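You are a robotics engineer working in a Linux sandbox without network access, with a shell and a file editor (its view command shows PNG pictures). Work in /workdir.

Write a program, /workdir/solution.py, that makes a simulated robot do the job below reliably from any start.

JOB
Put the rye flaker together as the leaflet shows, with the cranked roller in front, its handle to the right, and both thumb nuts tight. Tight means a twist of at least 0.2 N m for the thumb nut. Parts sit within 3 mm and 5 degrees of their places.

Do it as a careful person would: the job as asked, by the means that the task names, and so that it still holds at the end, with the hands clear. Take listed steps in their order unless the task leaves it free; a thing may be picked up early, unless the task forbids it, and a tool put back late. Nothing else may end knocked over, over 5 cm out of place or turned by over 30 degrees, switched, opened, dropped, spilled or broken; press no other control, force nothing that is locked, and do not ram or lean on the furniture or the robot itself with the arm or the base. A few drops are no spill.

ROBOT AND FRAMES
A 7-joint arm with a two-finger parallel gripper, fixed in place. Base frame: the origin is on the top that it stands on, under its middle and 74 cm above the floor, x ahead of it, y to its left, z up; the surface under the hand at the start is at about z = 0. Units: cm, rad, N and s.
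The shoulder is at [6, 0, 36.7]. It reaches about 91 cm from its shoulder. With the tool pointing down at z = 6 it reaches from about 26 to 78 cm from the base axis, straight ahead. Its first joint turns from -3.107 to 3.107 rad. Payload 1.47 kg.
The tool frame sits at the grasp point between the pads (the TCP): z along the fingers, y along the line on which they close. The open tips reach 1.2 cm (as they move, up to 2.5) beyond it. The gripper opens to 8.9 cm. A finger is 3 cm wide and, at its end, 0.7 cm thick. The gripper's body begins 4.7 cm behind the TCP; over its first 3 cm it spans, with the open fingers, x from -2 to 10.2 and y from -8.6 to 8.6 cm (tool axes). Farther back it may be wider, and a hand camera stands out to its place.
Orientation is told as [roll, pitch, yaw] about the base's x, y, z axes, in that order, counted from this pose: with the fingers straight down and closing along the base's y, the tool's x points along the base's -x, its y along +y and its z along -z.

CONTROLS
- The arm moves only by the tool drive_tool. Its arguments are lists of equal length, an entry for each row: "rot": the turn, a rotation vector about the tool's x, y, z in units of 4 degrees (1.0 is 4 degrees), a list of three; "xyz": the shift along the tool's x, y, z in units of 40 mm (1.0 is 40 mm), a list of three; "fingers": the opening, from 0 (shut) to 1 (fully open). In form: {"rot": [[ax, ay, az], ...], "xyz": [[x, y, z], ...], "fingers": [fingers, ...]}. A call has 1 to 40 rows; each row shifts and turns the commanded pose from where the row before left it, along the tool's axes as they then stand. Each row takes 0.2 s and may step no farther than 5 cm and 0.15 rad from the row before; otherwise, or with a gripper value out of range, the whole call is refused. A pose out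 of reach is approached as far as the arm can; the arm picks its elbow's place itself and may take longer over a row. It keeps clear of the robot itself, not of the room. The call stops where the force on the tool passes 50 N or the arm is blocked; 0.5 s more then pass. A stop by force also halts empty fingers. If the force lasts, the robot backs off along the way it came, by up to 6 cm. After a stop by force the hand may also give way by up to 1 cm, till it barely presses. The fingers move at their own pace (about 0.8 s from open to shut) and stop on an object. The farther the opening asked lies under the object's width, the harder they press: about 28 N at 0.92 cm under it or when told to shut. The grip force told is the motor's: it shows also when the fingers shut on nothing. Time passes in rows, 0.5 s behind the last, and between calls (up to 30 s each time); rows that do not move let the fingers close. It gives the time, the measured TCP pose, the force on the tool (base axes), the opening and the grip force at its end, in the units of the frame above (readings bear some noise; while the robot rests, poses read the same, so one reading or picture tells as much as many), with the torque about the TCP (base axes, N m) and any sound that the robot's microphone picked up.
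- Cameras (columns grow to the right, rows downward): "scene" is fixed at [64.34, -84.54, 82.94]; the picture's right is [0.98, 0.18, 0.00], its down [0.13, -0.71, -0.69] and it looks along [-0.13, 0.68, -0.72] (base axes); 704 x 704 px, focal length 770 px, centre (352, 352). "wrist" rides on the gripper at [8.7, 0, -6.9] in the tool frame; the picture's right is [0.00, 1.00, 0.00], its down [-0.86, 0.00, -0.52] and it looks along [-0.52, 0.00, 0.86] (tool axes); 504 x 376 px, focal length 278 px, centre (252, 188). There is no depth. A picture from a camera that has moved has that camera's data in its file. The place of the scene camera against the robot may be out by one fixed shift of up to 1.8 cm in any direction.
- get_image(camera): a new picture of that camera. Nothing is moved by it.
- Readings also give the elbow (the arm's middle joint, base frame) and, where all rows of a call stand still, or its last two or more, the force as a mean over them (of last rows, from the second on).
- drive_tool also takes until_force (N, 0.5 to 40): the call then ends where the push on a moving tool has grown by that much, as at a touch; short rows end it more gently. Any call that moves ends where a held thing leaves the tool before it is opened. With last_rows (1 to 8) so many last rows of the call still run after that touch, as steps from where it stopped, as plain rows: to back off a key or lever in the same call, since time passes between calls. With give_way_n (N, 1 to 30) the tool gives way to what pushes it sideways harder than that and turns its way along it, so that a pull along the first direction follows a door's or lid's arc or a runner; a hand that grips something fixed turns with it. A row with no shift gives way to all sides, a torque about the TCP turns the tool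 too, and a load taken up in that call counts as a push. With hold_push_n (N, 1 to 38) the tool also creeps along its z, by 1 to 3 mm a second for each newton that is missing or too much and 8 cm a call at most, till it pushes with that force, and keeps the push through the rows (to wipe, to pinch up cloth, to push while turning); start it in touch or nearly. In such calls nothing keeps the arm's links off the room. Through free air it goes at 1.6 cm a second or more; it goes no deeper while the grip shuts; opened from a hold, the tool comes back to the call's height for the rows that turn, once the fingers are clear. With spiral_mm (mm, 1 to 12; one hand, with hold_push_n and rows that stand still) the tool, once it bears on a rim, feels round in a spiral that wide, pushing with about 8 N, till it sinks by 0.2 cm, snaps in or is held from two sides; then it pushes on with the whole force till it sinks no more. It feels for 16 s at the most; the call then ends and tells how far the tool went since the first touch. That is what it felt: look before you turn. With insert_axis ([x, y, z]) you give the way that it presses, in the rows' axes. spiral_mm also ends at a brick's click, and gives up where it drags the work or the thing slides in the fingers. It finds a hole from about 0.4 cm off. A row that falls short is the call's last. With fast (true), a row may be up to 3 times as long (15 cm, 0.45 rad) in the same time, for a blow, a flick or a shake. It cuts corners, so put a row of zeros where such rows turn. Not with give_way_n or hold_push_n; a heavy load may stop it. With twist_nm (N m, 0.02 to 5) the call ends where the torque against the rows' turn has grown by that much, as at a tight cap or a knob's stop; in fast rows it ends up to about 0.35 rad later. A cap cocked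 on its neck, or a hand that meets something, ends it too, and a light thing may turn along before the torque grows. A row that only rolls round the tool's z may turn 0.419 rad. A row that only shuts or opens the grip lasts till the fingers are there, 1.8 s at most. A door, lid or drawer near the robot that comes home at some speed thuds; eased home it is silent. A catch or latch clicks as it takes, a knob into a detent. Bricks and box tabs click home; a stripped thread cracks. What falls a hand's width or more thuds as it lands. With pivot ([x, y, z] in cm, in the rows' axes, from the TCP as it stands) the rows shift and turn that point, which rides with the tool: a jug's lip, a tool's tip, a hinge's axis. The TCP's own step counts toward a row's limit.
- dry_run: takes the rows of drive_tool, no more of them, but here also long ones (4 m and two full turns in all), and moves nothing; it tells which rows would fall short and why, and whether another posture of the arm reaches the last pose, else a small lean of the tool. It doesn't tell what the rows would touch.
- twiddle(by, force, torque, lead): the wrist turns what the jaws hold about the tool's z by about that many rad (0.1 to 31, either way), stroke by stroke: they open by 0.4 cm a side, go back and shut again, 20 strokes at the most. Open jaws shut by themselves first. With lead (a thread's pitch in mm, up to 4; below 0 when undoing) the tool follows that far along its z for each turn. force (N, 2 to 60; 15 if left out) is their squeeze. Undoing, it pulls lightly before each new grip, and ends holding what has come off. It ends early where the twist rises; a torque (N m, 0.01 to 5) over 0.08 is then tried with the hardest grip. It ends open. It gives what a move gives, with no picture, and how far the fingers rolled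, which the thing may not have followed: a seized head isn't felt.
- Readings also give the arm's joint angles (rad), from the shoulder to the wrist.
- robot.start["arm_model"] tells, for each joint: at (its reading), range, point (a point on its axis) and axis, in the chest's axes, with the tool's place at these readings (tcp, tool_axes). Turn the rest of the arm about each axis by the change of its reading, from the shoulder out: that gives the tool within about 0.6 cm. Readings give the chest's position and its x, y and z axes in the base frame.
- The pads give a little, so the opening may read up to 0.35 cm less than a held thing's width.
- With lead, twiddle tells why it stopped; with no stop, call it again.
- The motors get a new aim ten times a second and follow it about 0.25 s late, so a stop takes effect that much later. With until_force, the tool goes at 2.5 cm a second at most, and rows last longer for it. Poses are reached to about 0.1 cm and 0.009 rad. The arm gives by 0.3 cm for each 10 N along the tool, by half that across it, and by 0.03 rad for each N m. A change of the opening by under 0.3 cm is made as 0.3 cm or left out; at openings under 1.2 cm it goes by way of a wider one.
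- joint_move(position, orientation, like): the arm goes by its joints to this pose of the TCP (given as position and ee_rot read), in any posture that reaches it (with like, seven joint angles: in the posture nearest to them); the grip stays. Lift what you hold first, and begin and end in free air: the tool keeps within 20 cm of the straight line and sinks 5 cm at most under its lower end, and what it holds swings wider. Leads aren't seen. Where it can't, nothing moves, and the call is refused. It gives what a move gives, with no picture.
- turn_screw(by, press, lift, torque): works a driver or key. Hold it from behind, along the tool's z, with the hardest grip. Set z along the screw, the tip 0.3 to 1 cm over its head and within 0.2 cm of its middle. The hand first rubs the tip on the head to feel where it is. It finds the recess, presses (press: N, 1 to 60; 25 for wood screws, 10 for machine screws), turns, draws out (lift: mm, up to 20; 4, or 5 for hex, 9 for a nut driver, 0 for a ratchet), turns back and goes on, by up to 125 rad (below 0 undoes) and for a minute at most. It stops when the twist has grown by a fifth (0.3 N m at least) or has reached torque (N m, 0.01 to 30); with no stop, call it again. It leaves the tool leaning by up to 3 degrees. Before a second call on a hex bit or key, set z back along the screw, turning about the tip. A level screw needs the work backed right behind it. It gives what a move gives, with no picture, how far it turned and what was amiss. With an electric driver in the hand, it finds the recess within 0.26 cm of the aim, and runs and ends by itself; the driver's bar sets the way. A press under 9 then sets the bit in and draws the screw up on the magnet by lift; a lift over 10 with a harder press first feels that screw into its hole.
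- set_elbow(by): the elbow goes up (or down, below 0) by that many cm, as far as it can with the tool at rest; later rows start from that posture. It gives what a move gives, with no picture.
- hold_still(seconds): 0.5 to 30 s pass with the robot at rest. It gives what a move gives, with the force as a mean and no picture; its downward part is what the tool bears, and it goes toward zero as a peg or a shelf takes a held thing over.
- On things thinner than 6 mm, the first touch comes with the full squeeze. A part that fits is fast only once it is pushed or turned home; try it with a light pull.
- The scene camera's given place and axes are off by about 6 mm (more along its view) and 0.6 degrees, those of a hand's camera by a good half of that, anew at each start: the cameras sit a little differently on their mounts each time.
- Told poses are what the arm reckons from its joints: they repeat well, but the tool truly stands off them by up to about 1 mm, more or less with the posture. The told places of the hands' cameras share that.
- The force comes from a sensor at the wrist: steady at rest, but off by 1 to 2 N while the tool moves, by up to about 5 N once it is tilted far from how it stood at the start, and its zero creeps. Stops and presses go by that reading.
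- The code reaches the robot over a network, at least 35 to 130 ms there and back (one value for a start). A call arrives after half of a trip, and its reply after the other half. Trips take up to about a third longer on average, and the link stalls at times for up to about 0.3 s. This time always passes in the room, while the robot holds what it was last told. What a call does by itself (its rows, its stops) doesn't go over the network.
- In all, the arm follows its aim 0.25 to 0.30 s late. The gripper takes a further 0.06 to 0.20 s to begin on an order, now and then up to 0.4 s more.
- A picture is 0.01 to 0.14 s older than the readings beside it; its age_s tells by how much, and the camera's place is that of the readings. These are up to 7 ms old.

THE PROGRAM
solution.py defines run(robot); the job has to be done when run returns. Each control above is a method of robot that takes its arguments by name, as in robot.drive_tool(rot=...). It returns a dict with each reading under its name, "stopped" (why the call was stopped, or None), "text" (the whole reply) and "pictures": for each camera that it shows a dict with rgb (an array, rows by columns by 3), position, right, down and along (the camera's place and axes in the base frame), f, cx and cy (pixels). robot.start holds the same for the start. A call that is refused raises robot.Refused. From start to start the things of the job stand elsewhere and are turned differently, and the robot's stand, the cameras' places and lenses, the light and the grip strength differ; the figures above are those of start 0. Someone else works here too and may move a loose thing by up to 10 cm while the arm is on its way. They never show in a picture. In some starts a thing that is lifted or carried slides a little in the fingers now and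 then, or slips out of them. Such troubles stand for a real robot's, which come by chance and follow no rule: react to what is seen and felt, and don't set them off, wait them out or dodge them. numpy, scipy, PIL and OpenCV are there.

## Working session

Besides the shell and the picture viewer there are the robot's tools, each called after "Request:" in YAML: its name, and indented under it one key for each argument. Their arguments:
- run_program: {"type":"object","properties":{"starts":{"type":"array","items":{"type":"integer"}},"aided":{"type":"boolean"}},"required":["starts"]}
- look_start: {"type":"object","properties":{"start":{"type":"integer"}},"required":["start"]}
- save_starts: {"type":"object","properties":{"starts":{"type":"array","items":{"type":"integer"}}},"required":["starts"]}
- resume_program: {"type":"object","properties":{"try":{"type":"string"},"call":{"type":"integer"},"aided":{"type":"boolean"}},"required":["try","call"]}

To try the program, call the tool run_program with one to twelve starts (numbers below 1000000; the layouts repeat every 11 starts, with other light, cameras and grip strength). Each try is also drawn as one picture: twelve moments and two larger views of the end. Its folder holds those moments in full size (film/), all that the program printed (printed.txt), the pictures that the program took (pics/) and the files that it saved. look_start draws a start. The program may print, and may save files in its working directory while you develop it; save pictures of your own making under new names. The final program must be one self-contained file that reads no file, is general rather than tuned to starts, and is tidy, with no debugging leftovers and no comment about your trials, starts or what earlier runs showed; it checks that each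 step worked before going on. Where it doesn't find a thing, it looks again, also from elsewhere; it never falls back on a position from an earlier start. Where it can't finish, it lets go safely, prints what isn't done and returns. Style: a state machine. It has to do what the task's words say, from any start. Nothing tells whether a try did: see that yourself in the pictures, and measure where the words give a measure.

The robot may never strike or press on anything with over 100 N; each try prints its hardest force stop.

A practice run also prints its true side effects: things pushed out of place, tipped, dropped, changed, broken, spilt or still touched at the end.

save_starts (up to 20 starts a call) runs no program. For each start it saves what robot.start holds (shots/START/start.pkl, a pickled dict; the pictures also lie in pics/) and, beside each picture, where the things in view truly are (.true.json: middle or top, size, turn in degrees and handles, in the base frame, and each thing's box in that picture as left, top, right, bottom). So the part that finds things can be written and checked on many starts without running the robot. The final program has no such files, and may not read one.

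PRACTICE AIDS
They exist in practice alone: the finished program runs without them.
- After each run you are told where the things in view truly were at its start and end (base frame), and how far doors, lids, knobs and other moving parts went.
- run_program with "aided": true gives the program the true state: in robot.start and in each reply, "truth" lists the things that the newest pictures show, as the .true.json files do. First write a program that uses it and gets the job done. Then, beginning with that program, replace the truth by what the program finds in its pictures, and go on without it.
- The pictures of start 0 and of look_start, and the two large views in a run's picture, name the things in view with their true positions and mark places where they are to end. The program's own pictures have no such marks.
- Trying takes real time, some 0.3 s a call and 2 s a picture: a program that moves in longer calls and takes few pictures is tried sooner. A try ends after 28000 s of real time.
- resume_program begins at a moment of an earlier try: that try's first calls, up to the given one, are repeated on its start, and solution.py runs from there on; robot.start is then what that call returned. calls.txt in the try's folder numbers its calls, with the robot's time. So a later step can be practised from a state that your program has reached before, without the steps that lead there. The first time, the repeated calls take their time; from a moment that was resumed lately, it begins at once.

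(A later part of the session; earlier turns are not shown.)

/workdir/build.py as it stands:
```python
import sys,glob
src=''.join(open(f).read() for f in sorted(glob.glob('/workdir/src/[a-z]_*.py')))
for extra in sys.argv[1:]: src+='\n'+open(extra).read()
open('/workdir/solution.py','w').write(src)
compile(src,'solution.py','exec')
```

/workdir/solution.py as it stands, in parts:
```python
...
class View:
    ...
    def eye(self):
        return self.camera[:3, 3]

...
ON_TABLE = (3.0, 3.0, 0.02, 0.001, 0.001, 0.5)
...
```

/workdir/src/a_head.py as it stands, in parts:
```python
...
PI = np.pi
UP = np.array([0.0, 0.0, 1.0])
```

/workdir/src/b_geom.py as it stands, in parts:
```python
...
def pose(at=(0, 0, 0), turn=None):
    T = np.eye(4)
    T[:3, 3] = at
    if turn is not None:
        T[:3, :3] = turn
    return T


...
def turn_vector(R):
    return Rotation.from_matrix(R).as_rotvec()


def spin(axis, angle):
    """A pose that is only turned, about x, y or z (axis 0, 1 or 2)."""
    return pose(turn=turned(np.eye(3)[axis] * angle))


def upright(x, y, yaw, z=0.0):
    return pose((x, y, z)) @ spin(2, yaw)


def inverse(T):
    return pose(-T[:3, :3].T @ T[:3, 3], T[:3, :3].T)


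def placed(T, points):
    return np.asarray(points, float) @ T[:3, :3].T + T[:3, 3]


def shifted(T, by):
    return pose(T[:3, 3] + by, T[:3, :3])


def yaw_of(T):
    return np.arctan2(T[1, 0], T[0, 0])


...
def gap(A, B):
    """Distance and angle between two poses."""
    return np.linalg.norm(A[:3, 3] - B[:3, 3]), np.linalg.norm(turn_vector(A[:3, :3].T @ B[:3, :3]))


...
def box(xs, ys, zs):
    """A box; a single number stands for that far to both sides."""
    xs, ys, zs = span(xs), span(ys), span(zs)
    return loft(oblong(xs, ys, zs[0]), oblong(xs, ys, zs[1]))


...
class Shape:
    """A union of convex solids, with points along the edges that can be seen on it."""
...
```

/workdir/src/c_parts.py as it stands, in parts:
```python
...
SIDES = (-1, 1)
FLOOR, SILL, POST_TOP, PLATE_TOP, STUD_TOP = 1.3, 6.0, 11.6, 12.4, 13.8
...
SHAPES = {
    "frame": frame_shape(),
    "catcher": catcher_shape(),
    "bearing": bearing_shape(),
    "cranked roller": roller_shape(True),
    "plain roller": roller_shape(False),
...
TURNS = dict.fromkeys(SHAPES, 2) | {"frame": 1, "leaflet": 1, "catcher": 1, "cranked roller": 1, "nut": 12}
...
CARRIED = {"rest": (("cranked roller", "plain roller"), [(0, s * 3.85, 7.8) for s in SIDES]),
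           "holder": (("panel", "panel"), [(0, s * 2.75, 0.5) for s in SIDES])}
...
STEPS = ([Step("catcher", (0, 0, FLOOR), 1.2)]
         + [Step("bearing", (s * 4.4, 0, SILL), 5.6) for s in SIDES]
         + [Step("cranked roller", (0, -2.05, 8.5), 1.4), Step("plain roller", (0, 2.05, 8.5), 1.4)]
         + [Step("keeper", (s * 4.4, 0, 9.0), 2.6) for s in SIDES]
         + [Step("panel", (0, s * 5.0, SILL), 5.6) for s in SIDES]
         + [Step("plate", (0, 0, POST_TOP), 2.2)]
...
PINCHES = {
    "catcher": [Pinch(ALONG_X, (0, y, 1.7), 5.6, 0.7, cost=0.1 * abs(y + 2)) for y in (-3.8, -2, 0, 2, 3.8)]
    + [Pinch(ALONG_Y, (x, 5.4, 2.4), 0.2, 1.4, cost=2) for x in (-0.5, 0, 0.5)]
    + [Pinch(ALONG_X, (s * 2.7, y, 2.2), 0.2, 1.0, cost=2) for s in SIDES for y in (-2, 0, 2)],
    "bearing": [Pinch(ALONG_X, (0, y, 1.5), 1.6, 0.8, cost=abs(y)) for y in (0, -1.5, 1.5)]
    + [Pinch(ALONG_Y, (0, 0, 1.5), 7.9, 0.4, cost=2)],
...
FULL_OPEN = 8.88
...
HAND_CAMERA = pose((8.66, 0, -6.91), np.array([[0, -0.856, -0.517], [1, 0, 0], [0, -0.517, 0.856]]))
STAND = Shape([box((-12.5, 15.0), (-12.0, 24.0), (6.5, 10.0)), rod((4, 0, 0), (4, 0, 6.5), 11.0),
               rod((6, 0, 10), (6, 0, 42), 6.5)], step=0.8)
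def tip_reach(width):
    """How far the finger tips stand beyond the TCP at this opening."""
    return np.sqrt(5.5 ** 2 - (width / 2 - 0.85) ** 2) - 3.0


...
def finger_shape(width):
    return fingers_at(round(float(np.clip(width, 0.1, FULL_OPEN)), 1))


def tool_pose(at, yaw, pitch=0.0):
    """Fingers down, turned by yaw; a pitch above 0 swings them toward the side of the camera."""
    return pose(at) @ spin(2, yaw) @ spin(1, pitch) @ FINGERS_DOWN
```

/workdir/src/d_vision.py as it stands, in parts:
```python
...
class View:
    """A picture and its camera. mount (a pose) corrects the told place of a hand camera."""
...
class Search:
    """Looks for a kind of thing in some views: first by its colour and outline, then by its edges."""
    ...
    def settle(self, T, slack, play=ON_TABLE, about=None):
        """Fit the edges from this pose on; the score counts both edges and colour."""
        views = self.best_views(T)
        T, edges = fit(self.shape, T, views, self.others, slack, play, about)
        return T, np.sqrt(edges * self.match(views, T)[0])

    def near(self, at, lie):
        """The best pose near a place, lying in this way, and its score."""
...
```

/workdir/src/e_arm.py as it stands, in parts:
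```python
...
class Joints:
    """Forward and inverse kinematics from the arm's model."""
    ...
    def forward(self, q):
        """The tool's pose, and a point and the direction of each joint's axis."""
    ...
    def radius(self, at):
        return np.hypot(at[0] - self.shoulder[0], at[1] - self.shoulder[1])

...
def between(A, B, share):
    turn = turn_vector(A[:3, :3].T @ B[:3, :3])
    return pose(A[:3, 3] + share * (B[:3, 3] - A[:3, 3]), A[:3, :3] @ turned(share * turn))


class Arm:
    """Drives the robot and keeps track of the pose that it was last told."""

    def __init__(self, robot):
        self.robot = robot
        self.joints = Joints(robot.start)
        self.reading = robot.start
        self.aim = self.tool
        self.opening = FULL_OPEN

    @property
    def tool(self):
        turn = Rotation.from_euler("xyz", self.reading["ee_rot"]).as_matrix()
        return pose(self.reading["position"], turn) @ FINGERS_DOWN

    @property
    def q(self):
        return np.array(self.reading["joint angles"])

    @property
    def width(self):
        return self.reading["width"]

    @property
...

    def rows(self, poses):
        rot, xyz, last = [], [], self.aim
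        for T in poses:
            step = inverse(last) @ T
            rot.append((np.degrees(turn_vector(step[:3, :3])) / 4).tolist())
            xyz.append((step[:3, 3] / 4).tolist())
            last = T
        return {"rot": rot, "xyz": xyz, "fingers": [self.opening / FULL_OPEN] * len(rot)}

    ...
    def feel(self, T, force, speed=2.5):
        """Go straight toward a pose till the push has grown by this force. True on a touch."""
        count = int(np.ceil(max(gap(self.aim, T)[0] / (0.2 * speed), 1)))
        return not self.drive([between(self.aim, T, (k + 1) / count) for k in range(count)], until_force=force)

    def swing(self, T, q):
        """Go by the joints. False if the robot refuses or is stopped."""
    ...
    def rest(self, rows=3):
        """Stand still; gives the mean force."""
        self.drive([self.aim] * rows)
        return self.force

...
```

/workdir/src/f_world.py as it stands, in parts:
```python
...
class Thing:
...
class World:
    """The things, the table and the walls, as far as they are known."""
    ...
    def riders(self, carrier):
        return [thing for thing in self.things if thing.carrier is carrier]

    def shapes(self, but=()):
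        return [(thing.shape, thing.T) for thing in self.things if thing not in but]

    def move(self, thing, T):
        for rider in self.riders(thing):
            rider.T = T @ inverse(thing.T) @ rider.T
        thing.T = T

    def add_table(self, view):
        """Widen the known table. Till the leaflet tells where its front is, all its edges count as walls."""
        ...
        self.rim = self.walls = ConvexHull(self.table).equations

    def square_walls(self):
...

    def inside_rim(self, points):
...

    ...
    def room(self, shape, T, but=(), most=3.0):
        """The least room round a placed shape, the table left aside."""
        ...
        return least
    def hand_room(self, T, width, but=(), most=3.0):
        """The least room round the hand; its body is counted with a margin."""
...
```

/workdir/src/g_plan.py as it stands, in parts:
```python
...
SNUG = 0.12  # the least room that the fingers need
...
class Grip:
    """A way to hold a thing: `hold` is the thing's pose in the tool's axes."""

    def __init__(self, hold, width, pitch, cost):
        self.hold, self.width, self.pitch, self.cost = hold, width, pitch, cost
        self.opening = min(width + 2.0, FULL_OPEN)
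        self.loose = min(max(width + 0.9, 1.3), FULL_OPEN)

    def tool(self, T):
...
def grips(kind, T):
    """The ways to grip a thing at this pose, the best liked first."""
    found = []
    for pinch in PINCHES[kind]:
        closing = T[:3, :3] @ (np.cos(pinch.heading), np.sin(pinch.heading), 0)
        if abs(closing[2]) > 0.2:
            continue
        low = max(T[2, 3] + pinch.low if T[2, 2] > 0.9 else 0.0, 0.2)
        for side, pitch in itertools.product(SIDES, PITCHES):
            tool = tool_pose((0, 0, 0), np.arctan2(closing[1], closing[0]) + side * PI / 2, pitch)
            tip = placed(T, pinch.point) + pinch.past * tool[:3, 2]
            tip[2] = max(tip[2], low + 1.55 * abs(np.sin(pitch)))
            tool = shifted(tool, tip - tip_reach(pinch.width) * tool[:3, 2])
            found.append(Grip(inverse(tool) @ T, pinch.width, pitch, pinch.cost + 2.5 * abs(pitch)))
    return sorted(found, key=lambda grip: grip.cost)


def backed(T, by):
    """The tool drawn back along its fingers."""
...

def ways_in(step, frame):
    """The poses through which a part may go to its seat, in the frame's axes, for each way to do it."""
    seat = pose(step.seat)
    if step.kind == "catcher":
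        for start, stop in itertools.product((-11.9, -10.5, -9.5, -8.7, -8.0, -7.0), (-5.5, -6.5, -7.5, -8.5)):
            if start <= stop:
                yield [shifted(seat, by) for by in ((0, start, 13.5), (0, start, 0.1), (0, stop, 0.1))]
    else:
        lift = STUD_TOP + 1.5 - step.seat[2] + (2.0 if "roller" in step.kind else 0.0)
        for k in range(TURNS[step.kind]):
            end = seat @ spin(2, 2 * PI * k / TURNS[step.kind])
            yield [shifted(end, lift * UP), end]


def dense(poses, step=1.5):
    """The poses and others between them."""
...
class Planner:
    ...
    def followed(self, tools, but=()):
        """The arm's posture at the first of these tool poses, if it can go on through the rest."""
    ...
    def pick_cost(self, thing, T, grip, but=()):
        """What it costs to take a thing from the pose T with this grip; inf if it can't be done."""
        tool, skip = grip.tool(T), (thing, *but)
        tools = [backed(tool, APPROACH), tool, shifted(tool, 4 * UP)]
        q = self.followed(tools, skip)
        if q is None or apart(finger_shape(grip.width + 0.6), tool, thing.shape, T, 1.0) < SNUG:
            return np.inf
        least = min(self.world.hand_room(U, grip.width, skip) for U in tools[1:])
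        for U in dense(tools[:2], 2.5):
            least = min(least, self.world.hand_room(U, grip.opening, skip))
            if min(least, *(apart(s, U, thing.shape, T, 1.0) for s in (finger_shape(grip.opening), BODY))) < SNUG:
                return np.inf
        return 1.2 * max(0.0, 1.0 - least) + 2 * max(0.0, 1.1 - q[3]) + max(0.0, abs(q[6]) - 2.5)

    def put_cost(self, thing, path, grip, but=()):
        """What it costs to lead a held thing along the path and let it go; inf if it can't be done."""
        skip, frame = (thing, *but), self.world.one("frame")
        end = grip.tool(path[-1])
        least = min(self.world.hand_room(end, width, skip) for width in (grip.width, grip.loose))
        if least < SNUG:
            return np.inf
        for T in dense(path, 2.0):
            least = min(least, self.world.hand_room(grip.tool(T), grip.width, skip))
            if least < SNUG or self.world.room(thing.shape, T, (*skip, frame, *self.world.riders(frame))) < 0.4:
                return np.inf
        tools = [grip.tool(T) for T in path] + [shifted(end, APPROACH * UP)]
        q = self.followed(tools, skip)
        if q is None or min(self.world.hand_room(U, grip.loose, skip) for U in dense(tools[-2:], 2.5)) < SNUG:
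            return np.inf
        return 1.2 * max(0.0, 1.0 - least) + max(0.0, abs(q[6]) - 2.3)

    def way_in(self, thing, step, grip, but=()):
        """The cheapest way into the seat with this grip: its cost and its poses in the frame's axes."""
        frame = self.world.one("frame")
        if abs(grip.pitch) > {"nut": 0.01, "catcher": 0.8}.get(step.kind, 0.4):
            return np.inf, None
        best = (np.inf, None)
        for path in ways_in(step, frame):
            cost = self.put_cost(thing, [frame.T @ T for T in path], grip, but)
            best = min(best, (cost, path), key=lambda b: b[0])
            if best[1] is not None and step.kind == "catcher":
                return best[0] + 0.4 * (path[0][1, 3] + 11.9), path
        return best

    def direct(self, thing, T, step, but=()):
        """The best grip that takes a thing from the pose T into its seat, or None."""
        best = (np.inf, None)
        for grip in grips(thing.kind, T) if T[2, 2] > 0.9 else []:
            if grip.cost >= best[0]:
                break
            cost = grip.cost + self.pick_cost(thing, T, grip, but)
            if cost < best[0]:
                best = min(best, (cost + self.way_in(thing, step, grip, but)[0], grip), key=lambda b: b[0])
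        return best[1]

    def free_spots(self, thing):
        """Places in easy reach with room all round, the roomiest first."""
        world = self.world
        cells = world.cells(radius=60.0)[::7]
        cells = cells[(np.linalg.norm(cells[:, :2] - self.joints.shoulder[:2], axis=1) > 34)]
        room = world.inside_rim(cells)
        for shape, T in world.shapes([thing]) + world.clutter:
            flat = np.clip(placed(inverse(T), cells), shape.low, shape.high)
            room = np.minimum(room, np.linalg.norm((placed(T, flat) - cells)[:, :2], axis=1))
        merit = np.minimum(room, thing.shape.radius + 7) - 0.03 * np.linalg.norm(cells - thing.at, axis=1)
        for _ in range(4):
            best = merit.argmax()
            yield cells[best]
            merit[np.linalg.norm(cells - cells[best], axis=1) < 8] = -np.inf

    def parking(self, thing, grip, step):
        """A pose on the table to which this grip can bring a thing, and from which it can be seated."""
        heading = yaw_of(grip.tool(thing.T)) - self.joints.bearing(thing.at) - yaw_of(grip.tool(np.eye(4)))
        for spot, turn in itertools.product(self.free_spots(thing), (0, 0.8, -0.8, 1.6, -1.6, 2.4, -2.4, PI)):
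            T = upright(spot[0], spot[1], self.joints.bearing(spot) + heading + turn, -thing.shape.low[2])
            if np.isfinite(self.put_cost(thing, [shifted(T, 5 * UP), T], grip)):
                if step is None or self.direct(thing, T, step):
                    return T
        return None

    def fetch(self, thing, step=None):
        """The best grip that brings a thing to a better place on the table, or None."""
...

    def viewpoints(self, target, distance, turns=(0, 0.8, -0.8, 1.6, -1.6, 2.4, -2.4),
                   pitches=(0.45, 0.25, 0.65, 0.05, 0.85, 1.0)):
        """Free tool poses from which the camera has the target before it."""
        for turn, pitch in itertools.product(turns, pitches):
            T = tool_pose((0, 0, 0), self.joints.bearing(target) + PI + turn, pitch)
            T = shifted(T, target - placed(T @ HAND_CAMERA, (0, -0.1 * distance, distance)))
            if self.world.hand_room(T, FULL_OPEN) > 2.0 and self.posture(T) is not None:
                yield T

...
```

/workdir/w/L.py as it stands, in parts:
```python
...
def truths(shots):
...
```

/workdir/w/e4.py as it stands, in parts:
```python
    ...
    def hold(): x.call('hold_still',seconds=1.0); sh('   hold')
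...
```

```bash
cd /workdir && cat > src/h_job.py <<'E'


# ---------------------------------------------------------------- the job

class Trouble(Exception):
    """A step has gone wrong."""


IN_HAND = (0.3, 0.04, 0.1, 0.005, 0.04, 0.005)
SLIPPED = (1.0, 0.04, 1.0, 0.01, 0.3, 0.01)
IN_SLOT = (0.3, 0.05, 0.02, 0.001, 0.001, 0.005)
LOOSE = ("plate", "catcher", "hopper", "bearing", "keeper", "nut")


def blanket(height):
    """Stands for all that is not known yet, up to this height."""
    return Shape([box(200.0, 200.0, (-1.0, height))], step=500.0), np.eye(4)


def closest_turn(kind, T, like):
    """Of the poses in which the thing looks as at T, the one nearest to another."""
    return min((T @ spin(2, 2 * PI * k / TURNS[kind]) for k in range(TURNS[kind])), key=lambda U: gap(U, like)[1])


class Job:
    """The state machine. Each state is a method that returns the next state."""

    def __init__(self, robot):
        self.robot, self.arm = robot, Arm(robot)
        self.world = World(self.arm.joints)
        self.planner = Planner(self.world)
        self.mount = np.eye(4)
        self.views = []  # the pictures of the latest survey
        self.seated = {}  # the thing in each finished step's seat
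        self.step = self.thing = self.grip = self.path = None
        self.parking = self.held = False
        self.failures = collections.Counter()

    def run(self):
        state = self.survey
        while state:
            try:
                state = state()
            except Trouble as trouble:
                print("trouble:", trouble)
                state = self.recover

    # ------------------------------------------------------------ moving and looking

    @property
    def frame(self):
        return self.world.one("frame")

    @property
    def load(self):
        return (self.thing, self.grip) if self.held else None

    def check_load(self):
        if self.held and (self.arm.let_go or abs(self.arm.width - self.grip.width) > 0.6):
            self.held = False
            self.forget(self.thing)
            raise Trouble(f"the {self.thing.kind} has left the fingers")

    def line(self, T, **options):
        there = gap(self.arm.aim, T) < (1e-3, 1e-3) or self.arm.line(T, **options)
        self.check_load()
        if not there:
            raise Trouble("a straight move fell short")

    def travel(self, goal, detour=True):
        """Go to a pose over all that stands between."""
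        arm, planner = self.arm, self.planner
        route = planner.route(arm.tool, arm.q, goal, arm.width, self.load)
        if route is None:
            bearing = (arm.joints.bearing(goal[:3, 3]) + arm.joints.bearing(arm.tool[:3, 3])) / 2
            if not detour:
                planner.barred.append(goal)
                raise Trouble("no free way")
            self.travel(tool_pose(arm.joints.shoulder + (44 * np.cos(bearing), 44 * np.sin(bearing), 0), bearing + PI), False)
            return self.travel(goal, False)
        start, q_start, end, q_end = route
        self.line(start)
        pieces = int(abs(q_end[0] - q_start[0]) / 1.2) + 1
        for k, q in enumerate(np.linspace(q_start, q_end, pieces + 1)[1:], 1):
            there = arm.swing(end if k == pieces else arm.joints.forward(q)[0], q)
            self.check_load()
            if not there:
                planner.barred.append(goal)
                raise Trouble("the arm would not swing there")
        self.line(goal, settle=1)

    def look(self):
        view = View(self.robot.get_image(camera="wrist")["pictures"]["wrist"], self.mount)
        self.arm.aim = view.told @ inverse(HAND_CAMERA)
        view.blockers = [(finger_shape(self.arm.width), self.arm.aim), (STAND, np.eye(4))]
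        return view

    def look_at(self, target, distance, **options):
        """A list with a picture of the target, or an empty one if the camera can't get there."""
        for T in itertools.islice(self.planner.viewpoints(target, distance, **options), 3):
            try:
                self.travel(T, detour=False)
            except Trouble:
                continue
            return [self.look()]
        return []

    def scan(self, rings):
        """Take pictures of the table from high up, along rings round the arm."""
        self.arm.grip(FULL_OPEN)
        targets = [(6.0 + radius * np.cos(a), radius * np.sin(a), 0) for radius, spacing, first in rings
                   for a in np.arange(first - 2.8, 2.8, spacing)]
        while seen := [target for target in targets if self.world.inside_rim(target) > 2]:
            target = min(seen, key=lambda t: np.linalg.norm(t - self.arm.tool[:3, 3]))
            targets.remove(target)
            for view in self.look_at(np.array(target), 46.0):
                self.views.append(view)
                self.world.add_table(view)

    # ------------------------------------------------------------ finding and measuring

    def forget(self, thing):
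        self.world.things = [t for t in self.world.things if thing not in (t, t.carrier)]

    def missing(self):
        wanted = collections.Counter(step.kind for step in STEPS)
        return list((wanted - collections.Counter(thing.kind for thing in self.world.things)).elements())

    def spot(self, kind, views, cells):
        T, score = Search(kind, views, self.world.shapes()).among(cells)
        if score > LIKELY:
            self.world.things.append(Thing(kind, T))
        return score > LIKELY

    def spot_leaflet(self):
        """It stands on the largest patch where the table's top is never seen."""
        cells = self.world.cells()
        covered = self.world.covered(cells) * (np.linalg.norm(cells, axis=1) > 35)
        search, best = Search("leaflet", self.views), (None, 0.5)
        for _ in range(3):
            patch = np.linalg.norm(cells - cells[covered.argmax()], axis=1) < 25
            middle = cells[patch & (covered >= 0.6 * covered.max())].mean(0)
            best = max(best, search.near(middle, pose((0, -8, 0))), key=lambda b: b[1])
            covered[patch] = 0
        if best[0] is not None:
            self.world.things.append(Thing("leaflet", best[0]))

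    def spot_riders(self, carrier, views):
        """Which of its parts a carrier holds in which slot."""
        kinds, slots = CARRIED[carrier.kind]
        for kind in (kind for kind in kinds if kind in self.missing()):
            poses = [carrier.T @ pose(slot) @ spin(2, k * PI) for slot in slots for k in range(2 // TURNS[kind])]
            poses = [T for T in poses if all(gap(T, rider.T)[0] > 2 for rider in self.world.riders(carrier))]
            fits = [fit(SHAPES[kind], T, views, self.world.shapes(), 0.4, IN_SLOT, T) for T in poses]
            T, score = max(fits, key=lambda f: f[1], default=(None, 0))
            if score > 0.35:
                self.world.things.append(Thing(kind, T, carrier))

    def spot_parts(self, views, cells):
        for kind, (kinds, _) in CARRIED.items():
            if set(kinds) & set(self.missing()) and (self.world.one(kind) or self.spot(kind, views, cells)):
                self.spot_riders(self.world.one(kind), views)
        for kind in LOOSE:
            while kind in self.missing() and self.spot(kind, views, cells):
                pass

    def measure(self, thing, views):
        """Bring a thing's pose up to date; False if it is not there."""
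        world = self.world
        if thing.carrier:
            if not self.measure(thing.carrier, views):
                return False
            thing.T, score = fit(thing.shape, thing.T, views, world.shapes([thing]), 0.3, IN_SLOT, thing.T)
            return score > 0.4
        search = Search(thing.kind, views, world.shapes([thing]))
        lie = inverse(upright(*thing.at[:2], yaw_of(thing.T))) @ thing.T
        T, score = max(search.settle(thing.T, 0.5), search.near(thing.at * (1, 1, 0), lie), key=lambda f: f[1])
        if score < SURE:
            T, score = max((T, score), search.among(world.cells(thing.at, 13.0), lie), key=lambda f: f[1])
        if score > LIKELY:
            world.move(thing, closest_turn(thing.kind, T, thing.T))
        return score > LIKELY

    def measure_frame(self, views):
        others = self.world.shapes([self.frame])
        if self.held:
            self.thing.T = self.arm.aim @ self.grip.hold
            others = self.world.shapes([self.frame])
        T, score = fit(self.frame.shape, self.frame.T, views, others, 0.35)
        if score < 0.45:
            raise Trouble("the frame is not where it was")
        self.world.move(self.frame, T)

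    def measure_hold(self, view):
        """How the part sits between the fingers."""
        tool, shape, others = self.arm.aim, self.thing.shape, self.world.shapes([self.thing])
        T, score = fit(shape, tool @ self.grip.hold, [view], others, 0.3, IN_HAND, tool)
        U, slipped = fit(shape, tool @ self.grip.hold, [view], others, 0.9, SLIPPED, tool)
        if slipped > score + 0.06:
            T, score = U, slipped
        if score < 0.35:
            raise Trouble(f"the {self.thing.kind} is not in the fingers as it was")
        self.thing.T, self.grip.hold = T, inverse(tool) @ T

    # ------------------------------------------------------------ the states

    def survey(self):
        """Look over the table for the leaflet and the frame."""
        arm, world = self.arm, self.world
        world.add_table(View(self.robot.start["pictures"]["scene"]))
        world.clutter = [blanket(28.0)]
        cells = world.cells(radius=55.0)
        unsafe = np.maximum(18 - world.inside_rim(cells), 0) + np.maximum(38 - np.hypot(cells[:, 0] - 6, cells[:, 1]), 0)
        start = cells[np.argmin(np.linalg.norm(cells - arm.aim[:3, 3], axis=1) + 5 * unsafe)]
        for x, y in (arm.aim[:2, 3], start[:2]):
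            arm.line(pose((x, y, 36.0), arm.aim[:3, :3]))
        for rings in SCANS:
            self.scan(rings)
            if not world.one("leaflet"):
                self.spot_leaflet()
            if world.one("leaflet") and (self.frame or self.spot("frame", self.views, world.cells())):
                world.square_walls()
                world.clutter = [blanket(11.0)]
                return self.calibrate
        print("the leaflet and the frame were not both found")
        return self.give_up

    def calibrate(self):
        """See the frame from all sides; that tells how the camera sits on the hand."""
        views = []
        for turn in (-2.4, -0.8, 0.8, 2.4):
            views += self.look_at(self.frame.at + 7 * UP, 22.0, turns=(turn, 0.8 * turn, 1.15 * turn), pitches=(0.0, 0.2))
        if len(views) < 3:
            raise Trouble("the frame could not be seen from all sides")
        for slack in (0.9, 0.3):
            self.frame.T, score = fit(self.frame.shape, self.frame.T, views, slack=slack, calibrate=True)
        if score < 0.65:
            raise Trouble("the frame does not look as it should")
        self.views += views
        return self.gather

    def gather(self):
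        """Find the parts in the pictures; take more of them while a part is missing."""
        world = self.world
        self.spot_parts(self.views, world.cells())
        for rings in SCANS[1:]:
            if self.missing():
                self.scan(rings)
                world.square_walls()
                self.spot_parts(self.views, world.cells())
        world.clutter = []
        return self.choose

    def choose(self):
        """Take up the leaflet's next step."""
        self.step = next((step for step in STEPS if step not in self.seated), None)
        return self.plan if self.step else self.finish

    def plan(self):
        """Choose a part and a grip; a part may first have to go to a better place."""
        world, planner, step = self.world, self.planner, self.step
        loose = [thing for thing in world.things if thing.carrier is not self.frame and thing.kind in PINCHES]
        parts = sorted((t for t in loose if t.kind == step.kind), key=lambda t: abs(self.arm.joints.radius(t.at) - 45))
        for thing in parts:
            if grip := planner.direct(thing, thing.T, step):
                self.thing, self.grip, self.parking = thing, grip, False
                return self.reach
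        for thing in parts:
            if grip := planner.fetch(thing, step):
                self.thing, self.grip, self.parking = thing, grip, True
                return self.reach
        for other in sorted(loose, key=lambda t: np.linalg.norm(t.at - self.frame.at)):
            if other.carrier is None and any(planner.direct(t, t.T, step, [other]) for t in parts if t is not other):
                if grip := planner.fetch(other):
                    self.thing, self.grip, self.parking = other, grip, True
                    return self.reach
        print(f"no way to bring the {step.kind} to its seat")
        return self.give_up

    def reach(self):
        """Go over the part and look at it once more: it may have been moved."""
        thing, grip = self.thing, self.grip
        self.arm.grip(grip.opening)
        self.travel(backed(grip.tool(thing.T), APPROACH))
        before = thing.T
        if not self.measure(thing, [self.look()]):
            self.forget(thing)
            raise Trouble(f"the {thing.kind} is not where it was")
        far, angle = gap(before, thing.T)
        if far > 1.5 or angle > 0.3 or not np.isfinite(self.planner.pick_cost(thing, thing.T, grip)):
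            return self.plan
        return self.take

    def take(self):
        arm, thing, grip = self.arm, self.thing, self.grip
        tool = grip.tool(thing.T)
        self.line(backed(tool, 4.5))
        if arm.feel(tool, 5.0):
            raise Trouble(f"the fingers met something on the way to the {thing.kind}")
        arm.grip(grip.width - 1.2)
        arm.rest(2)
        if not -0.5 < arm.width - grip.width < 0.3:
            raise Trouble(f"the fingers missed the {thing.kind}")
        self.held, thing.carrier = True, None
        self.line(shifted(tool, 4 * UP), speed=8.0)
        return self.park if self.parking else self.carry

    def park(self):
        """Set the part down on a free place."""
        thing, grip = self.thing, self.grip
        T = self.planner.parking(thing, grip, self.step if thing.kind == self.step.kind else None)
        if T is None:
            raise Trouble(f"no place to set the {thing.kind} down")
        self.travel(grip.tool(shifted(T, 5 * UP)))
        self.measure_hold(self.look())
        self.line(grip.tool(shifted(T, 1.0 * UP)))
        self.arm.feel(grip.tool(shifted(T, -0.4 * UP)), 3.0, speed=1.2)
        thing.T = T
        self.let_go()
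        return self.plan

    def let_go(self):
        self.check_load()
        self.held = False
        self.arm.grip(self.grip.loose)
        self.arm.rest(1)
        self.line(shifted(self.arm.aim, APPROACH * UP), speed=10.0, settle=1)

    def carry(self):
        """Bring the part over its seat."""
        self.path = self.planner.way_in(self.thing, self.step, self.grip)[1]
        if self.path is None:
            self.parking = True
            return self.park
        self.travel(self.grip.tool(self.frame.T @ self.path[0]))
        return self.align

    def held_at(self, T):
        """The tool's pose that has the held part at T, in the frame's axes."""
        return self.grip.tool(self.frame.T @ T)

    def align(self):
        """Measure the part and the frame in one picture, from high up and again just over the guides."""
        gate = shifted(self.path[1], (self.step.entry + 0.7) * UP)
        for _ in range(2):
            view = self.look()
            self.measure_hold(view)
            self.measure_frame([view])
            self.line(self.held_at(gate), speed=8.0, settle=2)
            gate = shifted(gate, -0.4 * UP)
        return {"catcher": self.slide, "nut": self.screw}.get(self.step.kind, self.insert)

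    def height_left(self, T):
        return (self.arm.tool[:3, 3] - self.held_at(T)[:3, 3])[2]

    def insert(self):
        seat = self.path[-1]
        touched = self.arm.feel(self.held_at(shifted(seat, -0.4 * UP)), 6.0)
        self.check_load()
        if not touched or abs(self.height_left(seat)) > 0.3:
            raise Trouble(f"the {self.thing.kind} stopped {self.height_left(seat):.2f} cm over its seat")
        return self.release

    def slide(self):
        """Lower the catcher before its rails and slide it in as far as the hand can go."""
        arm, (_, start, stop) = self.arm, self.path
        arm.feel(self.held_at(shifted(start, -0.4 * UP)), 3.0, speed=1.5)
        if self.height_left(start) > 0.3:
            raise Trouble("the catcher did not come down on the base")
        lift = (self.height_left(start) + 0.1) * UP
        if arm.feel(self.held_at(shifted(stop, lift)), 7.0):
            raise Trouble("the catcher does not go between its rails")
        self.thing.T, self.thing.carrier = self.frame.T @ shifted(stop, -0.1 * UP), self.frame
        self.let_go()
        return self.push

    def push(self):
        """Push the catcher home by its knob."""
        arm, frame, thing = self.arm, self.frame, self.thing
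        out = placed(inverse(frame.T), thing.at)[1]
        arm.grip(0.0)
        for pitch, side in itertools.product((0.35, 0.2, 0.5, 0.1, 0.0), SIDES):
            tool = tool_pose((0, 0, 0), side * PI / 2, side * pitch)
            low = placed(tool, (0, 0, tip_reach(0))) + (0, 1.55 * np.cos(pitch), 1.55 * np.sin(pitch))
            end = shifted(tool, (0, -7.5, FLOOR + 1.8) - low)
            start = shifted(end, (0, out - 0.8, 0))
            tools = [frame.T @ T for T in (shifted(start, 6 * UP), start, end)]
            if self.planner.followed(tools) is not None and all(self.world.hand_room(T, 0, [thing]) > 0.3 for T in dense(tools)):
                break
        else:
            raise Trouble("no room to push the catcher")
        self.travel(tools[0])
        self.line(tools[1], speed=8.0)
        arm.feel(frame.T @ shifted(end, (0, 0.3, 0)), 4.0, speed=2.0)
        self.line(frame.T @ shifted(end, (0, -1.5, 0.5)))
        self.line(frame.T @ shifted(end, (0, -3.0, 9.0)), settle=1)
        thing.T = frame.T @ pose(self.step.seat)
        return self.check

    def screw(self):
        arm, seat = self.arm, self.path[-1]
        arm.feel(self.held_at(seat), 3.0, speed=1.0)
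        print("nut touched", self.height_left(seat))
        return None

    def release(self):
        self.thing.T, self.thing.carrier = self.frame.T @ self.path[-1], self.frame
        self.let_go()
        return self.check

    def check(self):
        """See that the part sits in its seat."""
        thing, view = self.thing, self.look()
        self.measure_frame([view])
        T, score = fit(thing.shape, thing.T, [view], self.world.shapes([thing]), 0.3, (0.2, 0.2, 0.2, 0.02, 0.02, 0.02))
        far, angle = gap(T, thing.T)
        print(f"{thing.kind}: {far:.2f} cm and {np.degrees(angle):.1f} degrees off its seat, score {score:.2f}")
        self.seated[self.step] = thing
        return self.choose

    def recover(self):
        return self.give_up

    def finish(self):
        print("the flaker is together")
        return None

    def give_up(self):
        print("not done:", ", ".join(step.kind for step in STEPS if step not in self.seated))
        return None


# Rings of pictures: radius, spacing and offset. The later ones fill the gaps of the first.
SCANS = (((30, 0.7, 0.0), (66, 0.42, 0.0)), ((48, 0.6, 0.3), (80, 0.35, 0.2)), ((20, 0.8, 0.4), (58, 0.4, 0.1)))


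def run(robot):
    Job(robot).run()
E
python3 - <<'E'
s=open('/workdir/src/e_arm.py').read()
s=s.replace('''    def rows(self, poses):''','''    @property
    def let_go(self):
        """Whether the last call ended because a held thing left the fingers."""
        return "left" in (self.reading["stopped"] or "")

    def rows(self, poses):''')
open('/workdir/src/e_arm.py','w').write(s)
E
cat > w/dbg.py <<'E'
import pickle, time, sys
np.set_printoptions(precision=2, suppress=True, linewidth=200)
_LOG = open('log.txt', 'w')
def log(*a): print(*a, file=_LOG, flush=True)
_print = print
def print(*a, **k):
    _print(*a, **k)
    if 'file' not in k: _print('>>>', *a, file=_LOG, flush=True)
_shots = []
class Spy:
    def __init__(s, r): s.r = r; s.start = r.start; s.Refused = r.Refused; s.n = 0; s.job = None
    def __getattr__(s, name):
        def f(**k):
            try: o = getattr(s.r, name)(**k)
            except s.r.Refused as e:
                s.n += 1; log(s.n, name, 'REFUSED', e); raise
            s.n += 1
            if name == 'get_image':
                p = dict(o['pictures'][k['camera']]); j = s.job
                p.update(tag='%d %s' % (s.n, j.state), cam=k['camera'], truth=o.get('truth'), width=j.arm.width, n=s.n, state=j.state, mount=j.mount,
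                         things=[(t.kind, t.T.copy()) for t in j.world.things], held=j.held and (j.thing.kind, j.grip.hold.copy()))
                _shots.append(p); log(s.n, 'picture', len(_shots) - 1)
            elif 'position' in o:
                opt = {a: b for a, b in k.items() if a not in ('rot', 'xyz', 'fingers', 'position', 'orientation', 'like')}
                log(s.n, name[:5], len(k.get('xyz', [])), opt or '', 't', o['time'], np.array(o['position']), 'F', np.array(o['ft_force']), 'w', o['width'], o['grasp_force'],
                    'q', np.round(o['joint angles'], 1) if name == 'joint_move' else '', (o['stopped'] or '')[:90], {a: b for a, b in o.items() if a not in KEYS} or '')
                if name == 'twiddle' or 'spiral_mm' in k: log('   TEXT', o['text'].replace('\n', ' | '))
            return o
        return f
KEYS = ('stopped', 'text', 'time', 'position', 'ee_rot', 'ft_force', 'ft_torque', 'width', 'grasp_force', 'joint angles', 'elbow', 'chest position', 'chest axes', 'pictures', 'truth', 'mean force')
def _wrap(name):
    f = getattr(Job, name)
    def g(self):
        self.state = name; t0 = time.process_time()
        log('==', name, self.step and self.step.kind, self.thing and self.thing.kind)
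        try: return f(self)
        finally:
            if time.process_time() - t0 > 3: log('   cpu', round(time.process_time() - t0, 1))
            if name == 'gather': log('   ', ' | '.join('%s %s %d' % (t.kind, t.at[:2], np.degrees(yaw_of(t.T))) for t in self.world.things), 'missing', self.missing())
            if name == 'plan' and self.grip: log('    grip pitch %d w %.1f cost %.2f park %s at %s' % (np.degrees(self.grip.pitch), self.grip.width, self.grip.cost, self.parking, self.thing.at))
            if name == 'calibrate': log('    mount', self.mount[:3, 3], np.degrees(turn_vector(self.mount[:3, :3])))
    setattr(Job, name, g)
for _n in STATES if 'STATES' in globals() else 'survey calibrate gather choose plan reach take park carry align insert slide push screw release check recover find inspect finish give_up unseat'.split():
    if hasattr(Job, _n): _wrap(_n)
_fit = fit
_names = {id(v): k for k, v in SHAPES.items()}
def fit(shape, T, views, others=(), slack=0.6, play=ON_TABLE, about=None, calibrate=False):
    U, sc = _fit(shape, T, views, others, slack, play, about, calibrate)
    if sys._getframe(1).f_code.co_name not in ('settle', 'spot_riders', '<listcomp>'):
        A = T if about is None else about
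        log('    fit', _names.get(id(shape)), 'score %.2f' % sc, 'd', A[:3, :3].T @ (U[:3, 3] - T[:3, 3]), 'r', np.degrees(A[:3, :3].T @ turn_vector(U[:3, :3] @ T[:3, :3].T)))
    return U, sc
_among = Search.among
def among(self, cells, lie=np.eye(4)):
    T, sc = _among(self, cells, lie); log('    among', self.kind, '%.2f' % sc, T[:3, 3]); return T, sc
Search.among = among
_measure = Job.measure
def measure(self, thing, views):
    T = thing.T; ok = _measure(self, thing, views); log('    measure', thing.kind, ok, thing.at - T[:3, 3], round(np.degrees(gap(T, thing.T)[1]), 1)); return ok
Job.measure = measure
def run(robot):
    spy = Spy(robot); job = spy.job = Job(spy); job.state = ''
    try: job.run()
    finally:
        pickle.dump(_shots, open('shots.pkl', 'wb'))
        pickle.dump({k: v for k, v in robot.start.items()}, open('start.pkl', 'wb'))
E
python3 build.py w/dbg.py && cat > w/t9.py <<'E'
exec(open('/workdir/w/L.py').read())
# offline planning with true poses
for s in map(int,sys.argv[1:]):
    sh=load('007_start%d/'%s); tr=truths(sh); J=Joints(start(s)); W=World(J); P=Planner(W)
    for p in sh:
        if p['tag']!='scene0': W.add_table(View(p))
    W.things=[Thing(k,T) for k,T in tr]; W.square_walls(); F=W.one('frame')
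    for t in W.things:
        if 'roller' in t.kind: t.carrier=W.one('rest')
        if t.kind=='panel': t.carrier=W.one('holder')
    out=[]
    for step in STEPS:
        t0=time.time()
        for rep in range(3):
            loose=[t for t in W.things if t.carrier is not F and t.kind in PINCHES]
            parts=sorted((t for t in loose if t.kind==step.kind),key=lambda t:abs(J.radius(t.at)-45))
            r=next(((t,g) for t in parts if (g:=P.direct(t,t.T,step))),None)
            if r: break
            r2=next(((t,g) for t in parts if (g:=P.fetch(t,step))),None); st=step
            if not r2:
                st=None; r2=next(((o,g) for o in sorted(loose,key=lambda t:np.linalg.norm(t.at-F.at)) if o.carrier is None and any(P.direct(t,t.T,step,[o]) for t in parts if t is not o) and (g:=P.fetch(o))),None)
            if not r2: break
            t,g=r2; out.append('(park %s p%d w%.1f)'%(t.kind[:4],np.degrees(g.pitch),g.width)); t.T=P.parking(t,g,st); t.carrier=None
        if r:
            t,g=r; c,path=P.way_in(t,step,g)
            out.append('%s p%d w%.1f %s%.0fs'%(step.kind[:4],np.degrees(g.pitch),g.width,'y%.1f,%.1f '%(path[1][1,3],path[2][1,3]) if step.kind=='catcher' else '',time.time()-t0))
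        else: t=parts[0]; out.append('%s FAIL %.0fs'%(step.kind,time.time()-t0))
        t.T=F.T@pose(step.seat); t.carrier=F
    print(s,' | '.join(out),flush=True)
E
python3 w/t9.py 0 1 2 3 4 5 > w/o1 2>&1 & python3 w/t9.py 6 7 8 9 10 > w/o2 2>&1; wait; cat w/o1 w/o2
```

```text
Still running in the background as job /tmp/bash_jobs.1000/930a573dd213 (pid 2088).
```

```bash
cd /workdir && cat w/o1 w/o2; ps aux | grep t9 | head -3
```

```text
0 (park catc p-10 w5.6) | catc p0 w5.6 y-11.9,-6.5 24s | bear p10 w1.6 1s | bear p0 w1.6 1s | cran p0 w4.0 0s | plai p0 w3.0 1s | keep p10 w1.6 1s | keep p0 w1.6 1s | pane p-10 w0.4 3s | pane p10 w0.4 3s | plat p0 w3.9 0s | nut p0 w2.6 7s | nut p0 w2.6 8s | (park hopp p38 w0.1) | hopp p0 w5.5 3s
6 catc p0 w0.2 y-9.5,-5.5 16s | bear p0 w1.6 0s | bear p10 w1.6 0s | cran p0 w4.0 0s | plai p0 w3.0 1s | keep p10 w1.6 1s | keep p0 w1.6 1s | pane p-10 w0.4 3s | pane p-10 w0.4 2s | plat p-10 w3.9 0s | nut p0 w2.6 3s | nut p0 w2.6 6s | hopp p0 w5.5 0s
agent     2116  0.0  0.0   4320  2652 ?        S    06:01   0:00 grep t9
```

```bash
cd /workdir && kill -- -$(cat /tmp/bash_jobs.1000/930a573dd213/pid); python3 - <<'E'
s=open('src/g_plan.py').read()
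s=s.replace('''    def __init__(self, hold, width, pitch, cost):
        self.hold, self.width, self.pitch, self.cost = hold, width, pitch, cost
        self.opening = min(width + 2.0, FULL_OPEN)
        self.loose = min(max(width + 0.9, 1.3), FULL_OPEN)
''','''    def __init__(self, hold, pinch, pitch):
        self.hold, self.pinch, self.pitch, self.width = hold, pinch, pitch, pinch.width
        self.cost = pinch.cost + 3.0 * abs(pitch)
        self.opening = min(self.width + 2.0, FULL_OPEN)
        self.loose = min(max(self.width + 0.9, 1.3), FULL_OPEN)
''').replace("Grip(inverse(tool) @ T, pinch.width, pitch, pinch.cost + 2.5 * abs(pitch))","Grip(inverse(tool) @ T, pinch, pitch)")
s=s.replace("return 1.2 * max(0.0, 1.0 - least) + 2 * max(0.0, 1.1 - q[3]) + max(0.0, abs(q[6]) - 2.5)","return 1.5 * max(0.0, 0.6 - least) + max(0.0, 1.1 - q[3]) + max(0.0, abs(q[6]) - 2.6)")
s=s.replace("return 1.2 * max(0.0, 1.0 - least) + max(0.0, abs(q[6]) - 2.3)","return max(0.0, 0.5 - least) + max(0.0, abs(q[6]) - 2.5)")
s=s.replace("for k in range(TURNS[step.kind]):\n            end = seat @ spin(2, 2 * PI * k / TURNS[step.kind])","for k in range(TURNS[step.kind]):\n            end = seat @ spin(2, 2 * PI * k / TURNS[step.kind])").replace("def ways_in(step, frame):","def ways_in(step):")
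s=s.replace('''        skip, frame = (thing, *but), self.world.one("frame")
        end = grip.tool(path[-1])
        least = min(self.world.hand_room(end, width, skip) for width in (grip.width, grip.loose))
        if least < SNUG:
            return np.inf
        for T in dense(path, 2.0):
            least = min(least, self.world.hand_room(grip.tool(T), grip.width, skip))
            if least < SNUG or self.world.room(thing.shape, T, (*skip, frame, *self.world.riders(frame))) < 0.4:
                return np.inf
''','''        skip, frame = (thing, *but), self.world.one("frame")
        end = grip.tool(path[-1])
        least = self.world.hand_room(end, grip.loose, skip, 0.5)
        for T in dense(path[::-1], 2.5):
            least = min(least, self.world.hand_room(grip.tool(T), grip.width, skip, 0.5))
            if least < SNUG or self.world.room(thing.shape, T, (*skip, frame, *self.world.riders(frame)), 0.5) < 0.4:
                return np.inf
''').replace("min(self.world.hand_room(U, grip.loose, skip) for U in dense(tools[-2:], 2.5))","min(self.world.hand_room(U, grip.loose, skip, 0.5) for U in dense([end, tools[-1]], 2.5))")
s=s.replace("least = min(self.world.hand_room(U, grip.width, skip) for U in tools[1:])","least = min(self.world.hand_room(U, grip.width, skip, 0.6) for U in tools[1:])").replace("self.world.hand_room(U, grip.opening, skip))","self.world.hand_room(U, grip.opening, skip, 0.6))")
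a=s.index("    def way_in("); b=s.index("    def free_spots")
s=s[:a]+'''    def way_in(self, thing, step, grip, but=()):
        """The cheapest way into the seat with this grip: its cost and its poses in the frame's axes."""
        frame, best = self.world.one("frame"), (np.inf, None)
        for extra, path in ways_in(step):
            if extra + 0.4 < best[0]:
                cost = extra + self.put_cost(thing, [frame.T @ T for T in path], grip, but)
                best = min(best, (cost, path), key=lambda b: b[0])
        return best

    def seating_grips(self, thing, step, but=()):
        """The grips with which the part can go into its seat, with their costs."""
        steepest = {"nut": 0.01, "catcher": 0.8}.get(step.kind, 0.4)
        firm = [grip for grip in grips(thing.kind, pose(10 * UP)) if grip.pinch.cost < 1 and abs(grip.pitch) < steepest]
        costs = [(grip.cost + self.way_in(thing, step, grip, but)[0], grip) for grip in firm]
        return sorted((c for c in costs if np.isfinite(c[0])), key=lambda c: c[0])

    def direct(self, thing, T, seating, but=()):
        """The best of the seating grips with which a thing can be taken from the pose T, or None."""
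        best = (np.inf, None)
        for cost, grip in seating if T[2, 2] > 0.9 else []:
            if cost < best[0]:
                best = min(best, (cost + self.pick_cost(thing, T, grip, but), grip), key=lambda b: b[0])
        return best[1]

'''+s[b:]
s=s.replace('''yield [shifted(seat, by) for by in ((0, start, 13.5), (0, start, 0.1), (0, stop, 0.1))]''','''moves = ((0, start, 13.5), (0, start, 0.1), (0, stop, 0.1))
                yield 0.5 * (start + 11.9), [shifted(seat, by) for by in moves]''').replace("yield [shifted(end, lift * UP), end]","yield 0.0, [shifted(end, lift * UP), end]")
s=s.replace('''"""The poses through which a part may go to its seat, in the frame's axes, for each way to do it."""''','''"""The ways by which a part may go to its seat: a cost, and poses in the frame's axes."""''')
s=s.replace("(-11.9, -10.5, -9.5, -8.7, -8.0, -7.0), (-5.5, -6.5, -7.5, -8.5)","(-11.9, -10.0, -8.8, -7.8), (-6.0, -7.7)")
a=s.index("    def parking("); b=s.index("    def viewpoints")
s=s[:a]+'''    def parking(self, thing, grip, seating):
        """A pose on the table to which this grip can bring a thing, and from which it can be seated."""
        heading = yaw_of(grip.tool(thing.T)) - self.joints.bearing(thing.at) - yaw_of(grip.tool(np.eye(4)))
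        for spot, turn in itertools.product(self.free_spots(thing), (0, 0.8, -0.8, 1.6, -1.6, 2.4, -2.4, PI)):
            T = upright(spot[0], spot[1], self.joints.bearing(spot) + heading + turn, -thing.shape.low[2])
            if np.isfinite(self.put_cost(thing, [shifted(T, 5 * UP), T], grip)):
                if not seating or self.direct(thing, T, seating[:6]):
                    return T
        return None

    def fetch(self, thing, seating=()):
        """The best grip that brings a thing to a better place on the table, or None."""
        costs = [(grip.cost + self.pick_cost(thing, thing.T, grip), grip) for grip in grips(thing.kind, thing.T)]
        for cost, grip in sorted(costs, key=lambda c: c[0]):
            if np.isfinite(cost) and self.parking(thing, grip, seating) is not None:
                return grip
        return None

    def move_for(self, step):
        """What to take next and how: a thing, a grip, and whether it is only set down elsewhere."""
        world, frame = self.world, self.world.one("frame")
        parts = [thing for thing in world.all(step.kind) if thing.carrier is not frame]
        parts.sort(key=lambda thing: abs(self.joints.radius(thing.at) - 45))
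        seating = self.seating_grips(parts[0], step)
        for thing in parts:
            if grip := self.direct(thing, thing.T, seating):
                return thing, grip, False
        for thing in parts:
            if grip := seating and self.fetch(thing, seating):
                return thing, grip, True
        near = [parts[0].at] if seating else [placed(frame.T, step.seat), placed(frame.T, (0, -12, 0))]
        others = [thing for thing in world.things if thing.kind in PINCHES and not thing.carrier]
        for other in sorted(others, key=lambda thing: np.linalg.norm(near - thing.at, axis=1).min())[:4]:
            if other is not parts[0] and (seating or self.seating_grips(parts[0], step, [other])):
                if grip := self.fetch(other):
                    return other, grip, True
        return None

'''+s[b:]
open('src/g_plan.py','w').write(s)
s=open('src/h_job.py').read()
a=s.index("        world, planner, step = self.world, self.planner, self.step\n        loose"); b=s.index("    def reach(")
s=s[:a]+'''        move = self.planner.move_for(self.step)
        if move is None:
            print(f"no way to bring the {self.step.kind} to its seat")
            return self.give_up
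        self.thing, self.grip, self.parking = move
        return self.reach

'''+s[b:]
s=s.replace("        T = self.planner.parking(thing, grip, self.step if thing.kind == self.step.kind else None)","        seating = self.planner.seating_grips(thing, self.step) if thing.kind == self.step.kind else ()\n        T = self.planner.parking(thing, grip, seating)")
open('src/h_job.py','w').write(s)
s=open('w/t9.py').read()
a=s.index("        for rep in range(3):"); b=s.index("        if r:")
s=s[:a]+'''        for rep in range(4):
            r=P.move_for(step)
            if not r or not r[2]: break
            t,g,_=r; out.append('(park %s p%d w%.1f)'%(t.kind[:4],np.degrees(g.pitch),g.width)); t.T=P.parking(t,g,P.seating_grips(t,step) if t.kind==step.kind else ()); t.carrier=None
'''+s[b:].replace("t,g=r;","t,g,_=r;").replace("t=parts[0];","t=[t for t in W.all(step.kind) if t.carrier is not F][0];")
open('w/t9.py','w').write(s)
E
(timeout 400 python3 w/t9.py 0 1 2 3 4 5 > w/o1 2>&1 & timeout 400 python3 w/t9.py 6 7 8 9 10 > w/o2 2>&1; wait); cat w/o1 w/o2
```

```text
  File "/workdir/w/t9.py", line 19
    r2=next(((t,g) for t in parts if (g:=P.fetch(t,step))),None); st=step
IndentationError: unexpected indent
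  File "/workdir/w/t9.py", line 19
    r2=next(((t,g) for t in parts if (g:=P.fetch(t,step))),None); st=step
IndentationError: unexpected indent
```

```bash
cd /workdir && cat > w/t9.py <<'E'
exec(open('/workdir/w/L.py').read())
for s in map(int,sys.argv[1:]):
    sh=load('007_start%d/'%s); tr=truths(sh); J=Joints(start(s)); W=World(J); P=Planner(W)
    for p in sh:
        if p['tag']!='scene0': W.add_table(View(p))
    W.things=[Thing(k,T) for k,T in tr]; W.square_walls(); F=W.one('frame')
    for t in W.things:
        if 'roller' in t.kind: t.carrier=W.one('rest')
        if t.kind=='panel': t.carrier=W.one('holder')
    print('\n',s,end=' ')
    for step in STEPS:
        t0=time.time()
        for rep in range(4):
            r=P.move_for(step)
            if not r or not r[2]: break
            t,g,_=r; print('(park %s p%.0f w%.1f)'%(t.kind[:4],np.degrees(g.pitch),g.width),end=' '); t.T=P.parking(t,g,P.seating_grips(t,step) if t.kind==step.kind else ()); t.carrier=None
        if r:
            t,g,_=r; c,path=P.way_in(t,step,g)
            print('%s p%.0f w%.1f %s%.0fs |'%(step.kind[:4],np.degrees(g.pitch),g.width,'y%.1f,%.1f '%(path[1][1,3],path[2][1,3]) if step.kind=='catcher' else '',time.time()-t0),end=' ',flush=True)
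        else: t=[t for t in W.all(step.kind) if t.carrier is not F][0]; print('%s FAIL %.0fs |'%(step.kind,time.time()-t0),end=' ',flush=True)
        t.T=F.T@pose(step.seat); t.carrier=F
E
(timeout 500 python3 w/t9.py 0 1 2 3 4 5 > w/o1 2>&1 & timeout 500 python3 w/t9.py 6 7 8 9 10 > w/o2 2>&1; wait); cat w/o1 w/o2
```

```text
 0 (park catc p-10 w5.6) catc p0 w5.6 y-11.9,-7.7 21s | bear p10 w1.6 1s | bear p0 w1.6 0s | cran p0 w4.0 1s | plai p0 w3.0 1s | keep p-10 w1.6 1s | keep p0 w1.6 0s | panel FAIL 1s | panel FAIL 1s | plat p0 w3.9 1s | nut p0 w2.6 1s | nut p0 w2.6 1s | (park hopp p38 w0.1) hopp p0 w5.5 2s | 
 1 (park catc p-20 w5.6) catc p0 w5.6 y-11.9,-7.7 19s | bear p0 w1.6 0s | bear p0 w1.6 0s | (park keep p0 w1.6) cran p0 w4.0 3s | plai p0 w3.0 1s | keep p0 w1.6 0s | keep p0 w1.6 1s | panel FAIL 1s | panel FAIL 1s | plat p-20 w3.9 1s | nut p0 w2.6 1s | nut p0 w2.6 1s | hopp p0 w5.5 0s | 
 2 catcher FAIL 20s | bear p0 w1.6 0s | bear p0 w1.6 0s | cran p0 w4.0 1s | plai p0 w3.0 0s | keep p0 w1.6 0s | keep p0 w1.6 0s | panel FAIL 1s | panel FAIL 1s | plat p-20 w3.9 1s | nut p0 w2.6 1s | nut p0 w2.6 1s | hopp p0 w5.5 0s | 
 3 catc p10 w5.6 y-11.9,-6.0 5s | bear p0 w1.6 0s | bear p0 w1.6 0s | cran p0 w4.0 1s | plai p0 w3.0 0s | keep p0 w1.6 0s | keep p20 w1.6 0s | panel FAIL 1s | panel FAIL 1s | plat p-20 w3.9 1s | nut p0 w2.6 1s | nut p0 w2.6 1s | hopp p-10 w5.5 0s | 
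 4 catc p20 w5.6 y-8.8,-7.7 5s | bear p0 w1.6 0s | bear p0 w1.6 0s | cran p0 w4.0 1s | plai p0 w3.0 0s | keep p0 w1.6 0s | (park keep p30 w7.9) keep p0 w1.6 1s | panel FAIL 1s | panel FAIL 1s | plat p-10 w3.9 1s | nut p0 w2.6 1s | nut p0 w2.6 1s | hopp p-10 w5.5 0s | 
 5 (park catc p30 w5.6) catc p0 w5.6 y-8.8,-7.7 18s | bear p0 w1.6 0s | (park bear p10 w7.9) bear p0 w1.6 2s | (park nut p0 w2.6) cran p0 w4.0 4s | plai p0 w3.0 0s | keep p0 w1.6 0s | keep p0 w1.6 0s | panel FAIL 1s | panel FAIL 1s | plat p0 w3.9 1s | nut p0 w2.6 1s | nut p0 w2.6 1s | hopp p0 w5.5 0s | 
 6 (park catc p0 w5.6) catc p0 w5.6 y-8.8,-7.7 21s | bear p0 w1.6 0s | bear p10 w1.6 1s | cran p0 w4.0 1s | plai p0 w3.0 1s | keep p-10 w1.6 1s | keep p0 w1.6 0s | panel FAIL 1s | panel FAIL 1s | plat p-10 w3.9 1s | nut p0 w2.6 1s | nut p0 w2.6 1s | hopp p0 w5.5 0s | 
 7 (park catc p20 w5.6) catc p0 w5.6 y-11.9,-7.7 17s | bear p0 w1.6 1s | (park bear p30 w1.6) bear p0 w1.6 3s | (park nut p10 w2.6) cran p0 w4.0 4s | plai p0 w3.0 1s | keep p0 w1.6 0s | keep p10 w1.6 0s | panel FAIL 1s | panel FAIL 1s | plat p0 w3.9 1s | nut p0 w2.6 1s | nut p0 w2.6 1s | hopp p0 w5.5 0s | 
 8 (park keep p0 w1.6) (park bear p0 w1.6) (park bear p0 w1.6) (park bear p0 w1.6) Traceback (most recent call last):
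  File "/workdir/w/t9.py", line 19, in <module>
    print('%s p%.0f w%.1f %s%.0fs |'%(step.kind[:4],np.degrees(g.pitch),g.width,'y%.1f,%.1f '%(path[1][1,3],path[2][1,3]) if step.kind=='catcher' else '',time.time()-t0),end=' ',flush=True)
                                                                                               ~~~~^^^
TypeError: 'NoneType' object is not subscriptable
```

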